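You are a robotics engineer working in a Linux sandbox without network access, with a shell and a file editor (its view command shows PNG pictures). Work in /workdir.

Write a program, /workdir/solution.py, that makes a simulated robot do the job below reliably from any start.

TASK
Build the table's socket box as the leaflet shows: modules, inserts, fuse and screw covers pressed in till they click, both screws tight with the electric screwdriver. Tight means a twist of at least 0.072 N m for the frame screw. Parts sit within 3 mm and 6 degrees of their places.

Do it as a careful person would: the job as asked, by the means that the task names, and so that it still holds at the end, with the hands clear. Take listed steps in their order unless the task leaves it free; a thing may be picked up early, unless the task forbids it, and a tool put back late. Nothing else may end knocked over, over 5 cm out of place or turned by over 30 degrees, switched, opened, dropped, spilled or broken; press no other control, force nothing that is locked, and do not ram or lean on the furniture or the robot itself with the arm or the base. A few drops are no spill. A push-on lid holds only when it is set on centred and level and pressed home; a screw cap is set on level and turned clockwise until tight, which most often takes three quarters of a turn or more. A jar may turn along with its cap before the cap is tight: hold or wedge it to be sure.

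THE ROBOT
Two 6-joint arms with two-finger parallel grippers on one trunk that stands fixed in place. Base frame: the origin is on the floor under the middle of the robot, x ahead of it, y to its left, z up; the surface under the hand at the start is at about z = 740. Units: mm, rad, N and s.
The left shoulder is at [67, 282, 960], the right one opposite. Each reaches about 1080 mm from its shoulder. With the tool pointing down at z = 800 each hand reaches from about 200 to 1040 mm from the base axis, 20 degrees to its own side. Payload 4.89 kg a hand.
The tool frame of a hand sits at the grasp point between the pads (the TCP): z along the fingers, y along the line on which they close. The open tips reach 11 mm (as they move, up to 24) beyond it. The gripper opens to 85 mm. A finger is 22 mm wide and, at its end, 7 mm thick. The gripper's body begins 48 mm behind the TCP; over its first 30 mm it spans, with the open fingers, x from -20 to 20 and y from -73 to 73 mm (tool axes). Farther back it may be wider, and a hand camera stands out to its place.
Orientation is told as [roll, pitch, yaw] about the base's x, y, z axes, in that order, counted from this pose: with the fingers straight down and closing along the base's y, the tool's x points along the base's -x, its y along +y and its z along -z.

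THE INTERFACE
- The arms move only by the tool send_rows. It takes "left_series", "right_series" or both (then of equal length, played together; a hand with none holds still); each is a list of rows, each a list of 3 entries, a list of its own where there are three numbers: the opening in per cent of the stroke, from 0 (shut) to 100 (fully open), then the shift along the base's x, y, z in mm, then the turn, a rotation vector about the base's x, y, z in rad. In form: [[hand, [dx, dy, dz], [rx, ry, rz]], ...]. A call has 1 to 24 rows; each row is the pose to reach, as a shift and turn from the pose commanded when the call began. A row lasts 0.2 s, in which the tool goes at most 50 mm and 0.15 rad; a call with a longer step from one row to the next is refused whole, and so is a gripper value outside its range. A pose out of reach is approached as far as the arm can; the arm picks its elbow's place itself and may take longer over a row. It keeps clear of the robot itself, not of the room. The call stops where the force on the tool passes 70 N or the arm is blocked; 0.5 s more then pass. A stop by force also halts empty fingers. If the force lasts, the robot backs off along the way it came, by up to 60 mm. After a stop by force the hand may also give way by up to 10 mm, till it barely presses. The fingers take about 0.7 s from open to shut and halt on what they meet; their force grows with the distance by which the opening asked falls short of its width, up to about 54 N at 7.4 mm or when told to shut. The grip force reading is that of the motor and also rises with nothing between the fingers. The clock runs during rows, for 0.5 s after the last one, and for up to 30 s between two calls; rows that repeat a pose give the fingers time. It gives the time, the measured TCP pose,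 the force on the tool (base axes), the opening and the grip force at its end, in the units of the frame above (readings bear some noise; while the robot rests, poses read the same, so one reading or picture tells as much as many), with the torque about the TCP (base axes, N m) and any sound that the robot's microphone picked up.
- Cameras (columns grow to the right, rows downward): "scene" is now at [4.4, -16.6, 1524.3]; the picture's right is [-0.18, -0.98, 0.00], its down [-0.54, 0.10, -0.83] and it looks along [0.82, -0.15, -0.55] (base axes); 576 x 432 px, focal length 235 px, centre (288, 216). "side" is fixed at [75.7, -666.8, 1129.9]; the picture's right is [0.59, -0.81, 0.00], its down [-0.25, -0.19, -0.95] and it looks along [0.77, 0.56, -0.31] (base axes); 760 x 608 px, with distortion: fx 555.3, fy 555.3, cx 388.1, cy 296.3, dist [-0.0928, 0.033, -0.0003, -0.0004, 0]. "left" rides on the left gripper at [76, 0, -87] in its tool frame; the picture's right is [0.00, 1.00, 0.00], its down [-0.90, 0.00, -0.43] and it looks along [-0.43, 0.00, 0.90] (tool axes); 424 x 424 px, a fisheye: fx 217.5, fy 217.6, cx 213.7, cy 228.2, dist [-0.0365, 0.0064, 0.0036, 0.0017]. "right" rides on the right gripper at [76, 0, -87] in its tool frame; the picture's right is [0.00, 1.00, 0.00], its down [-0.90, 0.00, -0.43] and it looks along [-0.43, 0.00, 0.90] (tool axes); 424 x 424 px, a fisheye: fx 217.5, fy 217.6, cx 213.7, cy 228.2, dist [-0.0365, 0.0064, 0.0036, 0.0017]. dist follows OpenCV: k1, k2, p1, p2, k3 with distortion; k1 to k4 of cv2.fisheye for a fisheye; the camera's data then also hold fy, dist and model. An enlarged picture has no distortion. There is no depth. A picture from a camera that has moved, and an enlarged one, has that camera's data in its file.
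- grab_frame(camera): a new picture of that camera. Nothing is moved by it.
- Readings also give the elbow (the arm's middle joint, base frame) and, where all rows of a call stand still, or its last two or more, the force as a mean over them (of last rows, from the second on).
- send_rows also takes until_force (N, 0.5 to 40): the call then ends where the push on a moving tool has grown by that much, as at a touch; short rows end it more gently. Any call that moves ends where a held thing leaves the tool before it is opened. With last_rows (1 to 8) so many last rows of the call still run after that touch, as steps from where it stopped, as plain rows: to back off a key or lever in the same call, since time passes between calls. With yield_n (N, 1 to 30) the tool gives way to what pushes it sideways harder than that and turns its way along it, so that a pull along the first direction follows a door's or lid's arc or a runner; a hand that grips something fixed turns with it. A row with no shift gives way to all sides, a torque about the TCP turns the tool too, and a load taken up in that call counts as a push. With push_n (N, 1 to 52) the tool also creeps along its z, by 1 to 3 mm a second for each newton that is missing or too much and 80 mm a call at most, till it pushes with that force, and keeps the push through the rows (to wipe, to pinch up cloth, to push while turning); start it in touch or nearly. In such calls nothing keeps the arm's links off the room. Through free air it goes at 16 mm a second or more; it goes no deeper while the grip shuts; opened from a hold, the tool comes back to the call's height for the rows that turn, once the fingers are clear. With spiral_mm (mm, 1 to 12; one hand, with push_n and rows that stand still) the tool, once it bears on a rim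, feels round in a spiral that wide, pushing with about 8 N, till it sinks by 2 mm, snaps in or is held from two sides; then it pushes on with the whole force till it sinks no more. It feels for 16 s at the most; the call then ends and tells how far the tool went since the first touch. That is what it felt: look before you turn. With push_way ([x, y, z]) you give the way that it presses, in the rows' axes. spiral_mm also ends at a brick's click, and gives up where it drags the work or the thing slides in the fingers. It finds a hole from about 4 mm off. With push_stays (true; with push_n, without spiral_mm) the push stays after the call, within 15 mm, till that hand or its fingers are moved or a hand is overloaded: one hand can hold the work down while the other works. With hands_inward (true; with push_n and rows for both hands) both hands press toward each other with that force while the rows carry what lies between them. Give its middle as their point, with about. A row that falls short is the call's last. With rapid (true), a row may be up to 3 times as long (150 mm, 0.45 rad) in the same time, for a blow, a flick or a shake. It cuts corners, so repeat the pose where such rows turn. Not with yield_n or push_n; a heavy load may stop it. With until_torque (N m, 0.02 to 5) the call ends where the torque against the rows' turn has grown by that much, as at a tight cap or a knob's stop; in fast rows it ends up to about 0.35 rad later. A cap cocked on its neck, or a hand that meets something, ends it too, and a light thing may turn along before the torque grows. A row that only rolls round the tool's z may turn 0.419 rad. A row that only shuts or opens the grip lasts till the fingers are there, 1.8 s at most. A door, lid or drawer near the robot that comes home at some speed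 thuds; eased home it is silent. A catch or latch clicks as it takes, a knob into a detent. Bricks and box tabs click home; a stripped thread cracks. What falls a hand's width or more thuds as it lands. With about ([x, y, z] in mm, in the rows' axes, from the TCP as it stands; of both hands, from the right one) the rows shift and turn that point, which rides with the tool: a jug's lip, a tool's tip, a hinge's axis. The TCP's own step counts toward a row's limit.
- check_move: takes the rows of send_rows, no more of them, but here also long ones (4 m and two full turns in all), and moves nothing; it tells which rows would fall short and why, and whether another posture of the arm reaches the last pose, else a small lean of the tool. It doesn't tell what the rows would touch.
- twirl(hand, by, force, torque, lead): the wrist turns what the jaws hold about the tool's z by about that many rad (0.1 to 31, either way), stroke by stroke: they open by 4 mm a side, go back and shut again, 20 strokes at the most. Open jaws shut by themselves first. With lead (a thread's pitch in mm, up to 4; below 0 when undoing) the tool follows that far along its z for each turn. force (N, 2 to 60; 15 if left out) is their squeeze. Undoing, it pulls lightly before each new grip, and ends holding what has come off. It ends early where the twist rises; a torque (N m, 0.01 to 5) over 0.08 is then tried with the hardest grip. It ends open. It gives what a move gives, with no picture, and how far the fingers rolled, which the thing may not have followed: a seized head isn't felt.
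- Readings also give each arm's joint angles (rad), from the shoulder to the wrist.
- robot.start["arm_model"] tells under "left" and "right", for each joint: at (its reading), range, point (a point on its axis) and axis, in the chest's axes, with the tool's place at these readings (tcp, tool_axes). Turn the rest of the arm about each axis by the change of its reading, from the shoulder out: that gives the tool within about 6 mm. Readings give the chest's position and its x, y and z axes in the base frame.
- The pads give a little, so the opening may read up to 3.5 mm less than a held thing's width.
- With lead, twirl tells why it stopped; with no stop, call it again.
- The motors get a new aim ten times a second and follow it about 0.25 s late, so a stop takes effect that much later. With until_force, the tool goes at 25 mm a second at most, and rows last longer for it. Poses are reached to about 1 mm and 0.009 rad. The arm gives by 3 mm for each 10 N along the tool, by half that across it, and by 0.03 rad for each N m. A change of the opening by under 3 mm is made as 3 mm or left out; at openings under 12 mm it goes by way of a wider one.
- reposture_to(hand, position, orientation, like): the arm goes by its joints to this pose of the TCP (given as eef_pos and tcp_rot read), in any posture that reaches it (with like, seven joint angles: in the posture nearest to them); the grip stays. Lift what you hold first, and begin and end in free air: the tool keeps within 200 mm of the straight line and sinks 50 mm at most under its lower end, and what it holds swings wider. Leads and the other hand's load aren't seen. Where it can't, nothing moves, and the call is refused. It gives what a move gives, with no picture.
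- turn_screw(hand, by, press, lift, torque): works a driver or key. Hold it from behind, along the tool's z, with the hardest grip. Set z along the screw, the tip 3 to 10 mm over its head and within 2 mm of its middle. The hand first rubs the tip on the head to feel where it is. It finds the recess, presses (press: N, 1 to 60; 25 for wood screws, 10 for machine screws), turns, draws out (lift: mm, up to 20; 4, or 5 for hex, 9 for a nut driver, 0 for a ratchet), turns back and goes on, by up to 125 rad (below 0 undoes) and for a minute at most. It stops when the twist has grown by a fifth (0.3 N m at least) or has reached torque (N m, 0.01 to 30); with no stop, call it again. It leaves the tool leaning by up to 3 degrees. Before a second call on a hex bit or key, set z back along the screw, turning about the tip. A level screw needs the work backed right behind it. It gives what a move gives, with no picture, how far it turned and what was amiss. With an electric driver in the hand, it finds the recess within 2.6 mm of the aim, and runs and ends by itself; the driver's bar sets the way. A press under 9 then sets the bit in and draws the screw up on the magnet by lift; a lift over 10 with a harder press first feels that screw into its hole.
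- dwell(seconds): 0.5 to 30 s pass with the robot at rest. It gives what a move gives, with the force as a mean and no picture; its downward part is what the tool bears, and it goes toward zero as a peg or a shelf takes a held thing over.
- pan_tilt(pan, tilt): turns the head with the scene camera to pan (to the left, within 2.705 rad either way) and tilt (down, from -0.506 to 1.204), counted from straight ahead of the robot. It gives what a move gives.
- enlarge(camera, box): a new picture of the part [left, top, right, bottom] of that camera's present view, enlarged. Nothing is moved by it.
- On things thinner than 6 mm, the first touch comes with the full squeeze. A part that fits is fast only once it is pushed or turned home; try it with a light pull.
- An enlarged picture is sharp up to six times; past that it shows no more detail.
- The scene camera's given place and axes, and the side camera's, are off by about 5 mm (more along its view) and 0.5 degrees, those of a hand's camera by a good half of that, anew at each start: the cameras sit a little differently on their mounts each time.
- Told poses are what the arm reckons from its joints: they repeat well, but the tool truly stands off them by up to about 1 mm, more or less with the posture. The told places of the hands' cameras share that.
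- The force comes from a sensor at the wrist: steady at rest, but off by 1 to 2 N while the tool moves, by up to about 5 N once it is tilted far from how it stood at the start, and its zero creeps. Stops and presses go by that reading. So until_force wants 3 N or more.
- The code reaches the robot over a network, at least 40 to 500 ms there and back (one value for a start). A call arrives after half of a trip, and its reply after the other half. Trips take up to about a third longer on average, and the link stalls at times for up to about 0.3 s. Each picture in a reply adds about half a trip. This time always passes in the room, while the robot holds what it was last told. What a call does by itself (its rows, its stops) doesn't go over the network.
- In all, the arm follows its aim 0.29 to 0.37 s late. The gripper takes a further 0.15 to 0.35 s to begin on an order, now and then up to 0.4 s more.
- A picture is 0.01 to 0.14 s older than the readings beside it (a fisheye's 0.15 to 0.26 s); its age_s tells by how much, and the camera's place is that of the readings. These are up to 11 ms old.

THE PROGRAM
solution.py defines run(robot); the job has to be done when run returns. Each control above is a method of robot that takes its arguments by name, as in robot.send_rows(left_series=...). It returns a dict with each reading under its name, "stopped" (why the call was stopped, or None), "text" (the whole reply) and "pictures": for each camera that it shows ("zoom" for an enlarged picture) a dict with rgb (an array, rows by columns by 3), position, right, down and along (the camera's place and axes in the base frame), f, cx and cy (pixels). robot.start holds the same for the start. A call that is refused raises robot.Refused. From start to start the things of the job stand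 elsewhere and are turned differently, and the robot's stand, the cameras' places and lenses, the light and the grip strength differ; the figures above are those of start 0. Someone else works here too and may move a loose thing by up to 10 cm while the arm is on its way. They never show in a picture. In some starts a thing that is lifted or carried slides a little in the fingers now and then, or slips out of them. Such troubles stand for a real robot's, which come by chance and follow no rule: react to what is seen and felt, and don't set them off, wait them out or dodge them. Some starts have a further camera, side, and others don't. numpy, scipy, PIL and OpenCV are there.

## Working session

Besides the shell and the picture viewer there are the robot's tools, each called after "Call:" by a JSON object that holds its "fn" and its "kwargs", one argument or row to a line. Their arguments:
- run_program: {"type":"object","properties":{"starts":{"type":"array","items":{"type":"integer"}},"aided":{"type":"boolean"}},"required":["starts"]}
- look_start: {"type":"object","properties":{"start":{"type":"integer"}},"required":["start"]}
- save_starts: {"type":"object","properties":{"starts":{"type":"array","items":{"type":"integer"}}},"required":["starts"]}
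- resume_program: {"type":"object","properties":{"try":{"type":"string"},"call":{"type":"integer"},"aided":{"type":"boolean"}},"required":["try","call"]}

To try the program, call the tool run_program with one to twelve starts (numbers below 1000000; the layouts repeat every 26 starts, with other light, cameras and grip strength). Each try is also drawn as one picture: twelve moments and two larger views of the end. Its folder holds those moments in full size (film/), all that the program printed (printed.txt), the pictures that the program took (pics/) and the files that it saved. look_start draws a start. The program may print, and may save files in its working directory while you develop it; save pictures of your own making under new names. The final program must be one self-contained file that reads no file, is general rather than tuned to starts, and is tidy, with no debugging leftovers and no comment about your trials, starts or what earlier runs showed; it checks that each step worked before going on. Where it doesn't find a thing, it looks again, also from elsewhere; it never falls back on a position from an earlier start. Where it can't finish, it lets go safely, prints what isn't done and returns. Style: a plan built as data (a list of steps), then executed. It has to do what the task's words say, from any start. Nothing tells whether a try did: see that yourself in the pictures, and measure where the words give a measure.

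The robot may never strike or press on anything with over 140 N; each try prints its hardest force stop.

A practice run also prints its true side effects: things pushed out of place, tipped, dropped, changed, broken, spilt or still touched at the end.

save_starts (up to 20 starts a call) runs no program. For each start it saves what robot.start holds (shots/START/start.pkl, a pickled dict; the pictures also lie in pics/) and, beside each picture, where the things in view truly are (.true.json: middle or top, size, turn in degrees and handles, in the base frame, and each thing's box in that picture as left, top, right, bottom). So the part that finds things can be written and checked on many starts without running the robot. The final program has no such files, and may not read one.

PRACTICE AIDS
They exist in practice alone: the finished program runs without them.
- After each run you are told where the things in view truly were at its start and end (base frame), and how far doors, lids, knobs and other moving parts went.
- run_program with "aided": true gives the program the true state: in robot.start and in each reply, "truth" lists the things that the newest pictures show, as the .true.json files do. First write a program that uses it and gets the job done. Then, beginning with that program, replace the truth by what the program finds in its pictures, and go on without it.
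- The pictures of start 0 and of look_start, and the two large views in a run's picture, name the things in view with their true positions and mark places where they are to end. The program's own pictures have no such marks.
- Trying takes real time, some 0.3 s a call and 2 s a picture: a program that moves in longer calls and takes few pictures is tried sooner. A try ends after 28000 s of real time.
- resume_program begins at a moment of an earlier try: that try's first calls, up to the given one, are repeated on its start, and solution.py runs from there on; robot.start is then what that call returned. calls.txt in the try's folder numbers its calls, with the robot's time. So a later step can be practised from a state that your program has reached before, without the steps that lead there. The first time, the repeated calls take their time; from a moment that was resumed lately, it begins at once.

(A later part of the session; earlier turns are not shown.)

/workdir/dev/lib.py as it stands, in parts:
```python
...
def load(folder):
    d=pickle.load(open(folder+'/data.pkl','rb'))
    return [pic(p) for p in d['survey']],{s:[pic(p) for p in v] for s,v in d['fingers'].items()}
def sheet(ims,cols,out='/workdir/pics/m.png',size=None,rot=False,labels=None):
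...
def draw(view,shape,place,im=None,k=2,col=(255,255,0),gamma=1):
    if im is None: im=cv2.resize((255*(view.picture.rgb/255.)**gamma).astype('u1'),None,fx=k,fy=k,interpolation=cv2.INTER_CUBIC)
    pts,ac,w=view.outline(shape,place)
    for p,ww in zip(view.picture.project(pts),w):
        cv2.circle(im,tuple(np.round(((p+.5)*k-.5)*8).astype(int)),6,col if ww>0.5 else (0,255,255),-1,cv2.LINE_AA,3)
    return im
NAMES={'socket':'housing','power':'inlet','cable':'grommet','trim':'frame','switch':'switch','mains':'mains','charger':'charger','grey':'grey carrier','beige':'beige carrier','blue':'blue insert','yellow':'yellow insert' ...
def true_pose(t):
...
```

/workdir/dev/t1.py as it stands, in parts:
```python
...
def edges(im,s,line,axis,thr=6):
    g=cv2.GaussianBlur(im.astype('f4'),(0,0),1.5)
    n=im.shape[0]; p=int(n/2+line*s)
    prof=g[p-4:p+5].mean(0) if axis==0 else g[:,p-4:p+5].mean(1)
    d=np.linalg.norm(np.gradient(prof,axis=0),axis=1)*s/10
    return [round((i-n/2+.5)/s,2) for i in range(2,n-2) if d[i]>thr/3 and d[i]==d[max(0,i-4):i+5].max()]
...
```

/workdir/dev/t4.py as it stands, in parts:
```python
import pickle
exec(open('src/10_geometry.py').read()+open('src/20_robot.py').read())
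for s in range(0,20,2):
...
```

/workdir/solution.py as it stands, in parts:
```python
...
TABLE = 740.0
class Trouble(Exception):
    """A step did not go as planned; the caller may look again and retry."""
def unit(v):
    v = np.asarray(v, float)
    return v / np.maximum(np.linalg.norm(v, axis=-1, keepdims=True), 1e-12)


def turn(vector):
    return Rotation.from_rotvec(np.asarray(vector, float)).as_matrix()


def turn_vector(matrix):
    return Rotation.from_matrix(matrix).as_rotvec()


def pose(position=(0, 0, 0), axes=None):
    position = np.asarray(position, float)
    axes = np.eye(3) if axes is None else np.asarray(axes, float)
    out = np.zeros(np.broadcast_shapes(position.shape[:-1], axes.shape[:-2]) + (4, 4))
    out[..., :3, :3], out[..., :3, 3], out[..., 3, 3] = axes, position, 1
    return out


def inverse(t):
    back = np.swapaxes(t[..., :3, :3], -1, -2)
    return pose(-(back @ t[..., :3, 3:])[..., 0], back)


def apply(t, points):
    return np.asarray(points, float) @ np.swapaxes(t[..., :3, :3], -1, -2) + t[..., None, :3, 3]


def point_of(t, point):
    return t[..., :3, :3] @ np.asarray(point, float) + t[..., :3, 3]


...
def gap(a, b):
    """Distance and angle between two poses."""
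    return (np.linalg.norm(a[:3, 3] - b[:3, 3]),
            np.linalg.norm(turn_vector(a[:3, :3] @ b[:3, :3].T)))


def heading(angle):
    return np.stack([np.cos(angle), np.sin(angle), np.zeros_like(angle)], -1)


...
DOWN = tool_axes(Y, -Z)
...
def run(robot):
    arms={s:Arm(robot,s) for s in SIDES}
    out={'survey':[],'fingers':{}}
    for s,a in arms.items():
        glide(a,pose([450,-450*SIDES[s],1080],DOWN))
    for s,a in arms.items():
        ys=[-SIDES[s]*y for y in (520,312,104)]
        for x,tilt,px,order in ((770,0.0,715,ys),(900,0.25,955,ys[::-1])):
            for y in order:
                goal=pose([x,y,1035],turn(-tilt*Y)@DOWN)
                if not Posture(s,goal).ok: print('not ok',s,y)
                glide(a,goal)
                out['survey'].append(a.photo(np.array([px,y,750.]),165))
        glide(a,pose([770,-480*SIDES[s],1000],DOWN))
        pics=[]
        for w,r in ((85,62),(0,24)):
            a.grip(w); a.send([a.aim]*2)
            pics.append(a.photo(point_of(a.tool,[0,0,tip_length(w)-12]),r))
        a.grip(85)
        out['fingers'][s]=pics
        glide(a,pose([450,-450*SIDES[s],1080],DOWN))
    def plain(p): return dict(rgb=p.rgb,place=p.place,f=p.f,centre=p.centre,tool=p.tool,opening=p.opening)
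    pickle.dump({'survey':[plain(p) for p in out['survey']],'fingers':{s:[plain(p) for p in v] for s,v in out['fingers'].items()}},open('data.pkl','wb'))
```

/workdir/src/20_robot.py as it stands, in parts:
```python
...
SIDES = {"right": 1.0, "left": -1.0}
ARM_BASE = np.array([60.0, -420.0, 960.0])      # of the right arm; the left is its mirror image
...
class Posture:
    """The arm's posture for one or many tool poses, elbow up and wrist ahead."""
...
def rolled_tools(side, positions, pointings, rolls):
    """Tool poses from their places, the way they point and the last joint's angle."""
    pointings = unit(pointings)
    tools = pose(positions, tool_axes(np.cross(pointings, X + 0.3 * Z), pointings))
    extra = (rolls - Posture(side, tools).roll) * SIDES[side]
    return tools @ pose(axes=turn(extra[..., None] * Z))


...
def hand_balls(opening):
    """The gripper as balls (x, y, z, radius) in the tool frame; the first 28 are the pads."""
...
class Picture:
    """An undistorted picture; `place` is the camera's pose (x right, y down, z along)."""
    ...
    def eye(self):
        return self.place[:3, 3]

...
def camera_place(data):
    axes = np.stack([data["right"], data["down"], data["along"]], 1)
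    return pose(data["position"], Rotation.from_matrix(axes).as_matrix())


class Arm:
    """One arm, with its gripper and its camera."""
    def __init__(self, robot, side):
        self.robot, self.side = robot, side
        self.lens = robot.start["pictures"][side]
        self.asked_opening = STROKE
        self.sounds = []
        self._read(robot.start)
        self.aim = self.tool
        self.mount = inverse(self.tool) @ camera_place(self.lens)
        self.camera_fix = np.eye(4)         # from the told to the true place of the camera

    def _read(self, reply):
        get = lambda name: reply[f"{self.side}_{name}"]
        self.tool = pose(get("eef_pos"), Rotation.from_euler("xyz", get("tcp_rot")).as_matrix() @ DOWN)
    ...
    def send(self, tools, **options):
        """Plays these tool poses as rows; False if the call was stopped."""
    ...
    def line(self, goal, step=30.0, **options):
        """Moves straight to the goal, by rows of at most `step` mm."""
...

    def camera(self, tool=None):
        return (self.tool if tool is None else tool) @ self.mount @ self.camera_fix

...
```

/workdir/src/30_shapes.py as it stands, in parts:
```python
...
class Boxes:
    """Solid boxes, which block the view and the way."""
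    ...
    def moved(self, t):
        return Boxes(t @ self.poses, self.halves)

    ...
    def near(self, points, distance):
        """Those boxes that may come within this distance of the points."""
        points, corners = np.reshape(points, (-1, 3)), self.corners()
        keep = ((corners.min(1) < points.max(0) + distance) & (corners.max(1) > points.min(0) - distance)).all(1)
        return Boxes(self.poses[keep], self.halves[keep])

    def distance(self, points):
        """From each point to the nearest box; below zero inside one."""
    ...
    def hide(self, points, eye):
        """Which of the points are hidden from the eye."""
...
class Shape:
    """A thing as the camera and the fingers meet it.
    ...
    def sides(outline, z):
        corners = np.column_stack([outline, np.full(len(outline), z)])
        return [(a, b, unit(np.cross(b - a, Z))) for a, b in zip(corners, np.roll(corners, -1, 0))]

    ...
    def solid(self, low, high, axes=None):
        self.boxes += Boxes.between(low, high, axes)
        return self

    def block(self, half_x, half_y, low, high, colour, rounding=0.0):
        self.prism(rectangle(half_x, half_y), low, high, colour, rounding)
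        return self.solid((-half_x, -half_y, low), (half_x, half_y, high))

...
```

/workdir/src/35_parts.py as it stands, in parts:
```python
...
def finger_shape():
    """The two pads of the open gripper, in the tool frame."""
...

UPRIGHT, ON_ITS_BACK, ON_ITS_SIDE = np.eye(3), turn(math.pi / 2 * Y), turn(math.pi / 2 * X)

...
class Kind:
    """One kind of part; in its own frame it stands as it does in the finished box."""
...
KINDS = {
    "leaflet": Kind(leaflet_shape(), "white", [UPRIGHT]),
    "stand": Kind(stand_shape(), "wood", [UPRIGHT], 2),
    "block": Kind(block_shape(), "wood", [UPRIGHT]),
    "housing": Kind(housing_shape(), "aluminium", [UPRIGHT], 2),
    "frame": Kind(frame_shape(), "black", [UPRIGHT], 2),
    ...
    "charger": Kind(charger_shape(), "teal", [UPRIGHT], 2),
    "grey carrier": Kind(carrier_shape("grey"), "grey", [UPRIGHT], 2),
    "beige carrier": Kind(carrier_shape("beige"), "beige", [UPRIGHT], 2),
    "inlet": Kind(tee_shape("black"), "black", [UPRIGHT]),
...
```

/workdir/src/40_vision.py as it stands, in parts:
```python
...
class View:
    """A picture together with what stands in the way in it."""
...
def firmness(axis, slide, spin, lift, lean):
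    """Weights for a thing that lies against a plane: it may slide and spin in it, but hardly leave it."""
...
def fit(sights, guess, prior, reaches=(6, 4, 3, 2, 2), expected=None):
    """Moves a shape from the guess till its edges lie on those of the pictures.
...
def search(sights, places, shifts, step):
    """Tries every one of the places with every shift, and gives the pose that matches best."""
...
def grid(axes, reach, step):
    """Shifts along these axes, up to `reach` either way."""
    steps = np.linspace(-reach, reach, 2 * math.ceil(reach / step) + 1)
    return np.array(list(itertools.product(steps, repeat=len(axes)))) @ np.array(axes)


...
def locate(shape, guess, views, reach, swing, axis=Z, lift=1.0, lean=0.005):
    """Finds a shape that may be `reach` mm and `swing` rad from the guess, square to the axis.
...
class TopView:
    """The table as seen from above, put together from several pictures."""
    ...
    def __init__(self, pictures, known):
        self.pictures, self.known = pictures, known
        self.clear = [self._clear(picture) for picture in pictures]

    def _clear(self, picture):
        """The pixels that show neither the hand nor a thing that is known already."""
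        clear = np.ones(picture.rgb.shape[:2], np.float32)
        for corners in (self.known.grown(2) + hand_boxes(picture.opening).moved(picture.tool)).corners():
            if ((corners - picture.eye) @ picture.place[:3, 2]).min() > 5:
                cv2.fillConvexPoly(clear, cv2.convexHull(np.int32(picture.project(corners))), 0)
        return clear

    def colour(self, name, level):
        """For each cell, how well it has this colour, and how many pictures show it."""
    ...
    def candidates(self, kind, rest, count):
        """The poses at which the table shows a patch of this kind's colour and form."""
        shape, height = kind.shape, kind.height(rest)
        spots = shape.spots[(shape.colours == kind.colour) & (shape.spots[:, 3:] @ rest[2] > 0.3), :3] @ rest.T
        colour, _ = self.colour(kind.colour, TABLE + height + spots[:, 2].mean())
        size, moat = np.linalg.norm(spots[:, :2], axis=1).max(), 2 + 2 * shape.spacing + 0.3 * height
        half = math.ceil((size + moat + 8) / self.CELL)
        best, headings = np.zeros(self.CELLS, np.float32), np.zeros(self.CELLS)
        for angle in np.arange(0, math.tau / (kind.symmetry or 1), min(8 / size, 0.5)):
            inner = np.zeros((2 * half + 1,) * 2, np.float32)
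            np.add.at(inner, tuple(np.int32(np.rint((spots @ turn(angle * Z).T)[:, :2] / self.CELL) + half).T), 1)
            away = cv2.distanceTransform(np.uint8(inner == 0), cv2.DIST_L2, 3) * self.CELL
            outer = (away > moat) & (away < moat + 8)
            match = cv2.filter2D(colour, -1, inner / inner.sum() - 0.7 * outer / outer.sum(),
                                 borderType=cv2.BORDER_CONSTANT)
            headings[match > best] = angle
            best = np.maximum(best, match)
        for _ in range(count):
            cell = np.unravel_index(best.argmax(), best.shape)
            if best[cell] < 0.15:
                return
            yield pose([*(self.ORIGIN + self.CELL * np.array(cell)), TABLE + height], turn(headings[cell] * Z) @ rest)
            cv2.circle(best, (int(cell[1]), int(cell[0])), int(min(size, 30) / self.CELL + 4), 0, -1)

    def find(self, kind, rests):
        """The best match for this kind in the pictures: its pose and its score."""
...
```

```bash
cd /workdir; python3 - <<'E'
s=open('src/20_robot.py').read()
s=s.replace('''        self.camera_fix = np.eye(4)         # from the told to the true place of the camera
''','''        self.camera_fix = np.eye(4)         # from the told to the true place of the camera
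        self.table = None                   # the table's colour as this camera sees it
        self.load = np.zeros((0, 4))        # what the hand holds, as balls in the tool frame
''')
a=s.index("    def camera(self, tool=None):")
s=s[:a]+'''    def camera(self, tool):
        return tool @ self.mount @ self.camera_fix

    def photo(self, point, radius):
        """An enlarged picture of the ball with this radius round the point."""
        local = point_of(inverse(self.camera(self.tool)), point)
        angle = math.atan2(math.hypot(*local[:2]), local[2])
        half = np.clip(self.lens["f"] * math.atan(radius / np.linalg.norm(local)), 36, 110)
        away = min(self.lens["f"] * angle * (1 - 0.035 * angle ** 2), 215 - 1.3 * half)
        spot = away * unit(local[:2]) + [self.lens["cx"], self.lens["cy"]]
        spot = np.clip(spot, half, np.array(self.lens["rgb"].shape[1::-1]) - half)
        box = [int(v) for v in (*(spot - half), *(spot + half))]
        data = self.robot.enlarge(camera=self.side, box=box)["pictures"]["zoom"]
        told = camera_place(data)
        return Picture(np.asarray(data["rgb"]), told @ self.camera_fix, data["f"],
                       np.array([data["cx"], data["cy"]]) - 0.5, told @ inverse(self.mount),
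                       self.opening, self.table)
'''
open('src/20_robot.py','w').write(s)
s=open('src/40_vision.py').read()
s=s.replace('''        self.clear = [self._clear(picture) for picture in pictures]
''','''        self.clear = [self._clear(picture) for picture in pictures]
        table, self.coverage = self.colour("table", TABLE)
        self.bare = table > 0.5
        cells = cv2.findNonZero(cv2.morphologyEx(np.uint8(self.bare), cv2.MORPH_OPEN, np.ones((11, 11))))
        self.on_table = np.zeros(self.CELLS, np.uint8)
        if cells is not None:
            cv2.fillConvexPoly(self.on_table, cv2.convexHull(cells), 1)
''')
s=s.replace("        for _ in range(count):\n            cell =","        best *= self.on_table | (size > 100)\n        for _ in range(count):\n            cell =")
s+='''

def calibrate(arm):
    """Finds where the hand's camera truly sits, by the open fingers in its picture."""
    picture = arm.photo(point_of(arm.tool, (0, 0, 0)), 62)
    mount = picture.place = inverse(picture.tool) @ picture.place
    view = View(picture)
    view.blockers = Boxes()
    sights = [(view, finger_shape())]
    fingers = search(sights, [pose()], grid([X, Y, Z], 10, 0.9), 0.9)
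    fingers, support = fit(sights, fingers, firmness(Z, 3, 0.004, 3, 0.004), expected=pose())
    if support > 0.8:
        arm.camera_fix = inverse(arm.mount) @ inverse(fingers) @ mount
    return support > 0.8
'''
open('src/40_vision.py','w').write(s)
E
cat > src/50_motion.py <<'E'


# ----------------------------------------------------------------------------
# Moving clear of things
# ----------------------------------------------------------------------------

ROOM_HALF_WIDTH = 770.0


def gaps(centres, radii, boxes):
    """For each set of balls, how near it comes to a box, to the table or to the room's sides."""
    if not centres.size:
        return np.zeros(centres.shape[:-2])
    nearest = np.minimum(centres[..., 2] - TABLE, ROOM_HALF_WIDTH - np.abs(centres[..., 1]))
    return (np.minimum(nearest, boxes.near(centres, np.max(radii) + 40).distance(centres)) - radii).min(-1)


def clearance(side, tools, balls, boxes):
    """How near the arm comes to things at each tool pose; minus infinity where it doesn't reach."""
    posture = Posture(side, tools)
    ok, out = posture.ok, np.full(len(tools), -np.inf)
    out[ok] = np.minimum(gaps(apply(tools[ok], balls[:, :3]), balls[:, 3], boxes),
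                         gaps(posture.centres[ok], posture.radii, boxes))
    return out


def route(side, start, goal, balls, boxes):
    """Rows that lead from the start to the goal clear of everything, slowly where things are near."""
    ends = np.stack([start, goal])
    rolls, room = Posture(side, ends).roll, clearance(side, ends, balls, boxes).clip(-3, 12)
    turning = abs(rolls[1] - rolls[0]) + np.linalg.norm(goal[:3, 2] - start[:3, 2])
    homeward = unit((ARM_BASE * [1, SIDES[side], 1] - ends[:, :3, 3]) * [1, 1, 0])
    detours = itertools.product((0, 12, 25, 45, 70, 110, 160, 230, 300), (0, 25, 70, 150, 260))
    for rise, pull in sorted(detours, key=lambda detour: detour[0] + 1.2 * detour[1]):
        over = ends[:, :3, 3] + pull * homeward
        over[:, 2] = np.maximum(over[:, 2], over[:, 2].min() + rise)
        corners = np.stack([start[:3, 3], *over, goal[:3, 3]])
        lengths = np.linalg.norm(np.diff(corners, axis=0), axis=1) + [1e-3, 120 * turning + 1e-3, 1e-3]
        marks = np.concatenate([[0], lengths.cumsum()])
        along = np.linspace(0, marks[-1], int(marks[-1] / 4) + 2)
        share = np.interp(along, marks, (0, 0, 1, 1))
        places = np.stack([np.interp(along, marks, column) for column in corners.T], 1)
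        tools = rolled_tools(side, places, start[:3, 2] + share[:, None] * (goal[:3, 2] - start[:3, 2]),
                             rolls[0] + share * (rolls[1] - rolls[0]))
        wanted = np.minimum(np.minimum(room[0] + 0.15 * along, room[1] + 0.15 * along[::-1]), 12) - 1
        check = (along > 8) if not Posture(side, start).ok else along >= 0
        if (clearance(side, tools[check][::5], balls, boxes) < wanted[check][::5]).any():
            continue
        free = clearance(side, tools, balls, boxes)
        if (free >= wanted)[check].all():
            steps = np.linalg.norm(np.diff(places, axis=0), axis=1)
            turns = np.linalg.norm(turn_vector(tools[1:, :3, :3] @ tools[:-1, :3, :3].swapaxes(1, 2)), axis=1)
            pace = np.clip(1.2 * np.maximum(free[1:], 0), 10, 42)
            time = np.concatenate([[0], np.maximum(steps / pace, turns / 0.115).cumsum()])
            rows = np.searchsorted(time, np.linspace(0, time[-1], math.ceil(time[-1]) + 1)[1:-1])
            return [*tools[rows], goal, goal]
    return None


@lru_cache(None)
def leanings():
    """Tool axes in every direction, upright or leaning about the fingers' closing line."""
    yaws, tilts = np.radians(np.arange(0, 360, 15)), np.radians(np.arange(-45, 61, 15))
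    return (turn(yaws[:, None] * Z)[:, None] @ turn(tilts[:, None] * Y) @ DOWN).reshape(-1, 3, 3)
E
cat > src/55_bench.py <<'E'


# ----------------------------------------------------------------------------
# The bench: what is known about the things, and how to go and look at them
# ----------------------------------------------------------------------------

THINGS = ["leaflet", "stand", "housing", "frame", "block", "switch", "mains 1", "mains 2", "charger",
          "grey carrier", "beige carrier", "inlet", "grommet", "fuse", "blue insert", "yellow insert",
          "purple insert", "green insert", "cover 1", "cover 2", "screw 1", "screw 2"]


class Thing:
    """One thing on the table. Once it sits in or on another, it goes where that one goes."""

    def __init__(self, name):
        self.name, self.kind = name, KINDS[name.rstrip(" 12")]
        self.base, self.seat = None, None

    @property
    def place(self):
        return self.seat if self.base is None else self.base.place @ self.seat

    def put(self, place, base=None):
        self.base, self.seat = base, place if base is None else inverse(base.place) @ place


class Bench:
    def __init__(self, robot):
        self.arms = {side: Arm(robot, side) for side in SIDES}
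        self.things = {name: Thing(name) for name in THINGS + ["driver"]}
        self.top = None

    def __getitem__(self, name):
        return self.things[name]

    def boxes(self, *without):
        known = [thing for thing in self.things.values() if thing.seat is not None and thing not in without]
        return sum((thing.kind.shape.boxes.moved(thing.place) for thing in known), Boxes())

    def travel(self, arm, goal, held=None):
        """Takes the hand to the goal through free air; the other arm keeps out of the way."""
        for other in self.arms.values():
            if other is not arm:
                self.park(other)
        self._go(arm, goal, held)

    def park(self, arm):
        self._go(arm, pose([460, -450 * SIDES[arm.side], 1050], DOWN))

    def _go(self, arm, goal, held=None):
        if np.allclose(goal, arm.aim, atol=0.01):
            return
        balls = np.vstack([hand_balls(round(arm.opening)), arm.load])
        rows = route(arm.side, arm.aim, goal, balls, self.boxes(held))
        if rows is None:
            raise Trouble(f"the {arm.side} arm finds no free way")
        if not arm.send(rows) or gap(arm.tool, goal)[0] > 3:
            raise Trouble(f"the {arm.side} arm did not get through ({arm.stopped})")

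    def survey(self, offset=0.0):
        """Pictures of the whole table from above; the cameras are set up on the way."""
        pictures = []
        for side, arm in self.arms.items():
            stations = [(770, 0.0, 715, y) for y in (520, 312, 104)] + [(900, 0.25, 955, y) for y in (104, 312, 520)]
            taken, ready = [], arm.table is not None
            for x, lean, target, y in stations:
                y = offset - y * SIDES[side]
                self.travel(arm, pose([x - abs(offset) / 2, y, 1035], turn(-lean * Y) @ DOWN))
                ready = ready or calibrate(arm)
                taken.append(arm.photo(np.array([target, y, TABLE + 10]), 165))
            arm.table = np.median([picture.rgb[120:300:4, 120:300:4] for picture in taken], (0, 1, 2)) + 3
            for picture in taken:
                picture.table, picture.place = arm.table, arm.camera(picture.tool)
            pictures += taken
        self.top = TopView(pictures, Boxes())
        return pictures

    def viewpoint(self, point, directions, thing=None, distance=160.0, sides=SIDES):
        """An arm and a tool pose to see the point from, as nearly as can be from one of the directions."""
        boxes, best = self.boxes(), (np.inf, None, None)
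        for side, angle in itertools.product(sides, (0.4, 0.15)):
            arm = self.arms[side]
            sight = np.array([-math.sin(angle), 0, math.cos(angle)])
            tools = pose(point - leanings() @ (arm.mount[:3, 3] + distance * sight), leanings())
            looks = -leanings() @ sight
            posture, now = Posture(side, tools), Posture(side, arm.aim)
            costs = (np.arccos((looks @ unit(directions).T).max(1).clip(-1, 1)) + 0.03 * np.abs(posture.roll - now.roll)
                     + 0.1 * (arm.aim[0, 3] < 500) + 0.1 * np.arccos(-tools[:, 2, 2].clip(-1, 1)))
            free = clearance(side, tools, hand_balls(round(arm.opening)), boxes) > 12
            for k in np.flatnonzero(free)[np.argsort(costs[free])]:
                if costs[k] < best[0] and not self.boxes(thing).hide(point[None], point + distance * looks[k])[0]:
                    best = costs[k], arm, tools[k]
        if best[1] is None:
            raise Trouble("there is no place to look from")
        return best[1:]
E
python3 - <<'E'
s=open('/workdir/src/35_parts.py').read()
s=s.replace('''UPRIGHT, ON_ITS_BACK''','''def driver_shape():
    """The electric screwdriver, from the tip of its bit; the red end of its bar points along -y."""
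    shape = Shape(3.0).block(20, 20, 65, 187, "orange", 5.0).solid((-14, -14, 45), (14, 14, 65))
    return shape.solid((-4, -35, 54), (4, 25, 63)).solid((-3, -3, 0), (3, 3, 45))


UPRIGHT, ON_ITS_BACK''')
s=s.replace('''    "block": Kind''','''    "driver": Kind(driver_shape(), "orange", [UPRIGHT]),
    "block": Kind''')
open('/workdir/src/35_parts.py','w').write(s)
E
cat > dev/c2.py <<'E'
import pickle
def plain(p): return dict(rgb=p.rgb,place=p.place,f=p.f,centre=p.centre,tool=p.tool,opening=p.opening,table=p.table)
def run(robot):
    b=Bench(robot); S=b.survey(); out=[]
    for name in THINGS:
        t=b[name]; P,score=TopView(S,b.boxes()).find(t.kind,t.kind.rests[:1]); t.put(P)
        if name=='stand':
            if P[1,0]>0: t.put(P@pose(axes=turn(math.pi*Z)))
            b['driver'].put(t.place@pose([0,0,0]),t)
    def shot(name,local,dirs,radius,dist=160,sides=SIDES):
        t=b[name]; pt=point_of(t.place,local)
        try:
            arm,tool=b.viewpoint(pt,np.array([dirs],float),t,dist,sides); b.travel(arm,tool)
            out.append((name,arm.side,plain(arm.photo(pt,radius))))
        except Trouble as e: print(name,e)
    def around(a,el): return heading(np.array(a))*math.cos(el)+Z*math.sin(el)
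    try:
        for name,side,local,rad in (('block','right',(0,0,7),68),('beige carrier','left',(0,0,5),45)):
            arm=b.arms[side]; pt=point_of(b[name].place,local)
            for yaw,tilt in [(a,0) for a in (-2.2,-1.2,0,1.2,2.2,2.9)]+[(0,0.4),(0,-0.5),(-1.5,0.4),(1.5,0.4),(2.8,0.5)]:
                R=turn(yaw*Z)@turn(tilt*Y)@DOWN; tool=pose(pt-R@[0,0,75],R)
                if clearance(side,tool[None],hand_balls(85),b.boxes())[0]>8:
                    b.travel(arm,tool); out.append((name,side,plain(arm.photo(pt,rad))))
        for a in (math.pi,math.pi-0.9,math.pi+0.9):
            shot('driver',(0,0,125),around(a,0.6),85,230); shot('stand',(0,0,25),around(a,0.6),70,220)
        for x in (-158,158):
            for a,el in ((math.pi,1.5),(math.pi-0.8,0.9),(math.pi+0.8,0.9)):
                shot('housing',(x,0,12),around(a,el),42); shot('frame',(x,0,3),around(a,el),40)
        shot('housing',(0,0,15),around(math.pi,1.1),55)
        for name in ('switch','mains 1','charger','grey carrier','inlet','fuse','blue insert','purple insert','cover 1','screw 1'):
            P=b[name].place; d=P[:3,2] if P[2,2]<0.5 else P[:3,0]; a0=math.atan2(d[1],d[0])
            r=np.linalg.norm(b[name].kind.shape.edges[:,:3],axis=1).max()+6
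            for a,el in ((a0,0.8),(a0+math.pi-0.5,0.8),(a0+math.pi/2,1.3)): shot(name,(0,0,0),around(a,el),r)
    finally:
        pickle.dump(({n:t.place for n,t in b.things.items()},out),open('data.pkl','wb'))
E
cat > dev/mk.sh <<'E'
cd /workdir; cat src/*.py "$@" > solution.py; python3 -c "import solution"
E
sh dev/mk.sh dev/c2.py
```

```text
(no output)
```

Call:
{"fn": "run_program", "kwargs": {
  "starts": [1,6,14],
  "aided": true
}}

```text
start 1: the program ran to its end; ended at 400 s after 196 calls; force stops 0; side effects: none; picture: runs/014_start1/film.png
truly, at the start (base frame, mm): socket box housing middle [838.0, 114.0, 760.0], turned -73.0 degrees; power inlet middle [759.0, -202.0, 753.0], turned 50.0 degrees; cable grommet middle [769.0, -131.0, 753.0], turned 24.0 degrees; trim frame middle [709.0, 85.0, 745.0], turned -90.0 degrees; switch module middle [763.0, 510.0, 763.0], turned 108.0 degrees; mains module middle [659.0, 315.0, 762.0], turned 109.0 degrees; mains module middle [671.0, 445.0, 762.0], turned -25.0 degrees; charger module middle [996.0, 367.0, 762.0], turned -53.0 degrees; grey jack carrier middle [862.0, 379.0, 762.0], turned -30.0 degrees; beige jack carrier middle [767.0, 409.0, 762.0], turned 137.0 degrees; blue network insert middle [973.0, 6.0, 747.0], turned 124.0 degrees; yellow network insert middle [749.0, -269.0, 747.0], turned -126.0 degrees; purple video insert middle [723.0, -143.0, 747.0], turned -74.0 degrees; green audio insert middle [647.0, 62.0, 747.0], turned 107.0 degrees; fuse carrier middle [806.0, -379.0, 746.0], turned 56.0 degrees; frame screw middle [849.0, -93.0, 744.0], turned -140.0 degrees
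truly, at the end (base frame, mm): socket box housing middle [838.0, 114.0, 760.0], turned -73.0 degrees; power inlet middle [759.0, -202.0, 753.0], turned 50.0 degrees; cable grommet middle [769.0, -131.0, 753.0], turned 24.0 degrees; trim frame middle [709.0, 85.0, 745.0], turned -90.0 degrees; switch module middle [763.0, 510.0, 763.0], turned 108.0 degrees; mains module middle [659.0, 315.0, 762.0], turned 109.0 degrees; mains module middle [671.0, 445.0, 762.0], turned -25.0 degrees; charger module middle [1032.0, 323.0, 762.0], turned -57.0 degrees; grey jack carrier middle [862.0, 379.0, 762.0], turned -30.0 degrees; beige jack carrier middle [767.0, 409.0, 762.0], turned 137.0 degrees; blue network insert middle [973.0, 6.0, 747.0], turned 124.0 degrees; yellow network insert middle [749.0, -269.0, 747.0], turned -126.0 degrees; purple video insert middle [723.0, -143.0, 747.0], turned -74.0 degrees; green audio insert middle [647.0, 62.0, 747.0], turned 107.0 degrees; fuse carrier middle [806.0, -379.0, 746.0], turned 56.0 degrees; frame screw middle [849.0, -93.0, 744.0], turned -140.0 degrees
stand there is no place to look from
stand there is no place to look from
stand there is no place to look from

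start 6: the program ran to its end; ended at 340 s after 178 calls; force stops 0; side effects: none; picture: runs/014_start6/film.png
truly, at the start (base frame, mm): socket box housing middle [796.0, 59.0, 760.0], turned -94.0 degrees; power inlet middle [922.0, -59.0, 753.0], turned 177.0 degrees; cable grommet middle [709.0, -197.0, 753.0], turned -30.0 degrees; trim frame middle [710.0, 50.0, 745.0], turned -90.0 degrees; switch module middle [854.0, 348.0, 763.0], turned -163.0 degrees; mains module middle [669.0, 453.0, 762.0], turned 22.0 degrees; mains module middle [919.0, 504.0, 762.0], turned -17.0 degrees; charger module middle [888.0, 236.0, 762.0], turned 167.0 degrees; grey jack carrier middle [756.0, 309.0, 762.0], turned 27.0 degrees; beige jack carrier middle [751.0, 417.0, 762.0], turned -163.0 degrees; blue network insert middle [657.0, -360.0, 747.0], turned 164.0 degrees; yellow network insert middle [653.0, 29.0, 747.0], turned 171.0 degrees; purple video insert middle [746.0, -362.0, 747.0], turned 128.0 degrees; green audio insert middle [909.0, -5.0, 747.0], turned -148.0 degrees; fuse carrier middle [729.0, -267.0, 746.0], turned 6.0 degrees; frame screw middle [655.0, -110.0, 744.0], turned -58.0 degrees
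truly, at the end (base frame, mm): socket box housing middle [796.0, 59.0, 760.0], turned -94.0 degrees; power inlet middle [922.0, -59.0, 753.0], turned 177.0 degrees; cable grommet middle [709.0, -197.0, 753.0], turned -30.0 degrees; trim frame middle [710.0, 50.0, 745.0], turned -90.0 degrees; switch module middle [854.0, 348.0, 763.0], turned -163.0 degrees; mains module middle [669.0, 453.0, 762.0], turned 22.0 degrees; mains module middle [919.0, 504.0, 762.0], turned -17.0 degrees; charger module middle [888.0, 236.0, 762.0], turned 167.0 degrees; grey jack carrier middle [756.0, 309.0, 762.0], turned 27.0 degrees; beige jack carrier middle [751.0, 417.0, 762.0], turned -163.0 degrees; blue network insert middle [657.0, -360.0, 747.0], turned 164.0 degrees; yellow network insert middle [653.0, 29.0, 747.0], turned 171.0 degrees; purple video insert middle [746.0, -362.0, 747.0], turned 128.0 degrees; green audio insert middle [909.0, -5.0, 747.0], turned -148.0 degrees; fuse carrier middle [729.0, -267.0, 746.0], turned 6.0 degrees; frame screw middle [655.0, -110.0, 744.0], turned -58.0 degrees
stand there is no place to look from
stand there is no place to look from
stand there is no place to look from

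start 14: the program ran to its end; ended at 363 s after 189 calls; force stops 0; side effects: none; picture: runs/014_start14/film.png
truly, at the start (base frame, mm): socket box housing middle [815.0, -22.0, 760.0], turned 91.0 degrees; power inlet middle [648.0, -281.0, 753.0], turned -176.0 degrees; cable grommet middle [643.0, -394.0, 753.0], turned 153.0 degrees; trim frame middle [731.0, -16.0, 745.0], turned -89.0 degrees; switch module middle [939.0, 121.0, 763.0], turned 86.0 degrees; mains module middle [782.0, 239.0, 762.0], turned 102.0 degrees; mains module middle [878.0, 367.0, 762.0], turned 45.0 degrees; charger module middle [712.0, 442.0, 762.0], turned -115.0 degrees; grey jack carrier middle [853.0, 267.0, 762.0], turned 21.0 degrees; beige jack carrier middle [765.0, 366.0, 762.0], turned -110.0 degrees; blue network insert middle [901.0, -424.0, 747.0], turned 54.0 degrees; yellow network insert middle [879.0, 52.0, 747.0], turned -144.0 degrees; purple video insert middle [948.0, -77.0, 747.0], turned -130.0 degrees; green audio insert middle [880.0, -102.0, 747.0], turned -132.0 degrees; fuse carrier middle [651.0, -158.0, 746.0], turned 29.0 degrees; frame screw middle [642.0, -117.0, 743.0], turned -145.0 degrees
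truly, at the end (base frame, mm): socket box housing middle [815.0, -22.0, 760.0], turned 91.0 degrees; power inlet middle [648.0, -281.0, 753.0], turned -176.0 degrees; cable grommet middle [643.0, -394.0, 753.0], turned 153.0 degrees; trim frame middle [731.0, -16.0, 745.0], turned -89.0 degrees; switch module middle [939.0, 121.0, 763.0], turned 86.0 degrees; mains module middle [782.0, 239.0, 762.0], turned 102.0 degrees; mains module middle [878.0, 367.0, 762.0], turned 45.0 degrees; charger module middle [712.0, 442.0, 762.0], turned -115.0 degrees; grey jack carrier middle [853.0, 267.0, 762.0], turned 21.0 degrees; beige jack carrier middle [765.0, 366.0, 762.0], turned -110.0 degrees; blue network insert middle [901.0, -424.0, 747.0], turned 54.0 degrees; yellow network insert middle [879.0, 52.0, 747.0], turned -144.0 degrees; purple video insert middle [948.0, -77.0, 747.0], turned -130.0 degrees; green audio insert middle [880.0, -102.0, 747.0], turned -132.0 degrees; fuse carrier middle [651.0, -158.0, 746.0], turned 29.0 degrees; frame screw middle [642.0, -117.0, 743.0], turned -145.0 degrees
stand there is no place to look from
stand there is no place to look from
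stand there is no place to look from
```

```bash
cd /workdir; cat >> dev/lib.py <<'E'
def closeups(folder):
    places,out=pickle.load(open(folder+'/data.pkl','rb'))
    return places,[(n,side,Picture(**d)) for n,side,d in out]
def kind_of(n): return KINDS[n.rstrip(' 12')]
def others_of(places,*names): return sum((kind_of(n).shape.boxes.moved(P) for n,P in places.items() if n not in names and P is not None),Boxes())
E
cat > dev/t10.py <<'E'
exec(open('/workdir/dev/lib.py').read())
places,O=closeups('runs/014_start6'); ims=[];lab=[]
seen={}
for n,side,p in O:
    seen[n]=seen.get(n,0)+1
    if n in sys.argv[1].split(',') and seen[n]<=3:
        k=kind_of(n); v=View(p,others_of(places,n))
        P,sc=locate(k.shape,places[n],[v],6,math.pi if n[:4] in('scre','fuse') else 0.1)
        ims.append(draw(v,k.shape,P,gamma=0.8)); lab.append(f'{n} {sc:.2f} {(P-places[n])[:3,3]}')
sheet(ims,4,rot=True,size=470,labels=lab)
E
python3 dev/t10.py "driver,fuse,cover 1,screw 1"
```

```text
(no output)
```

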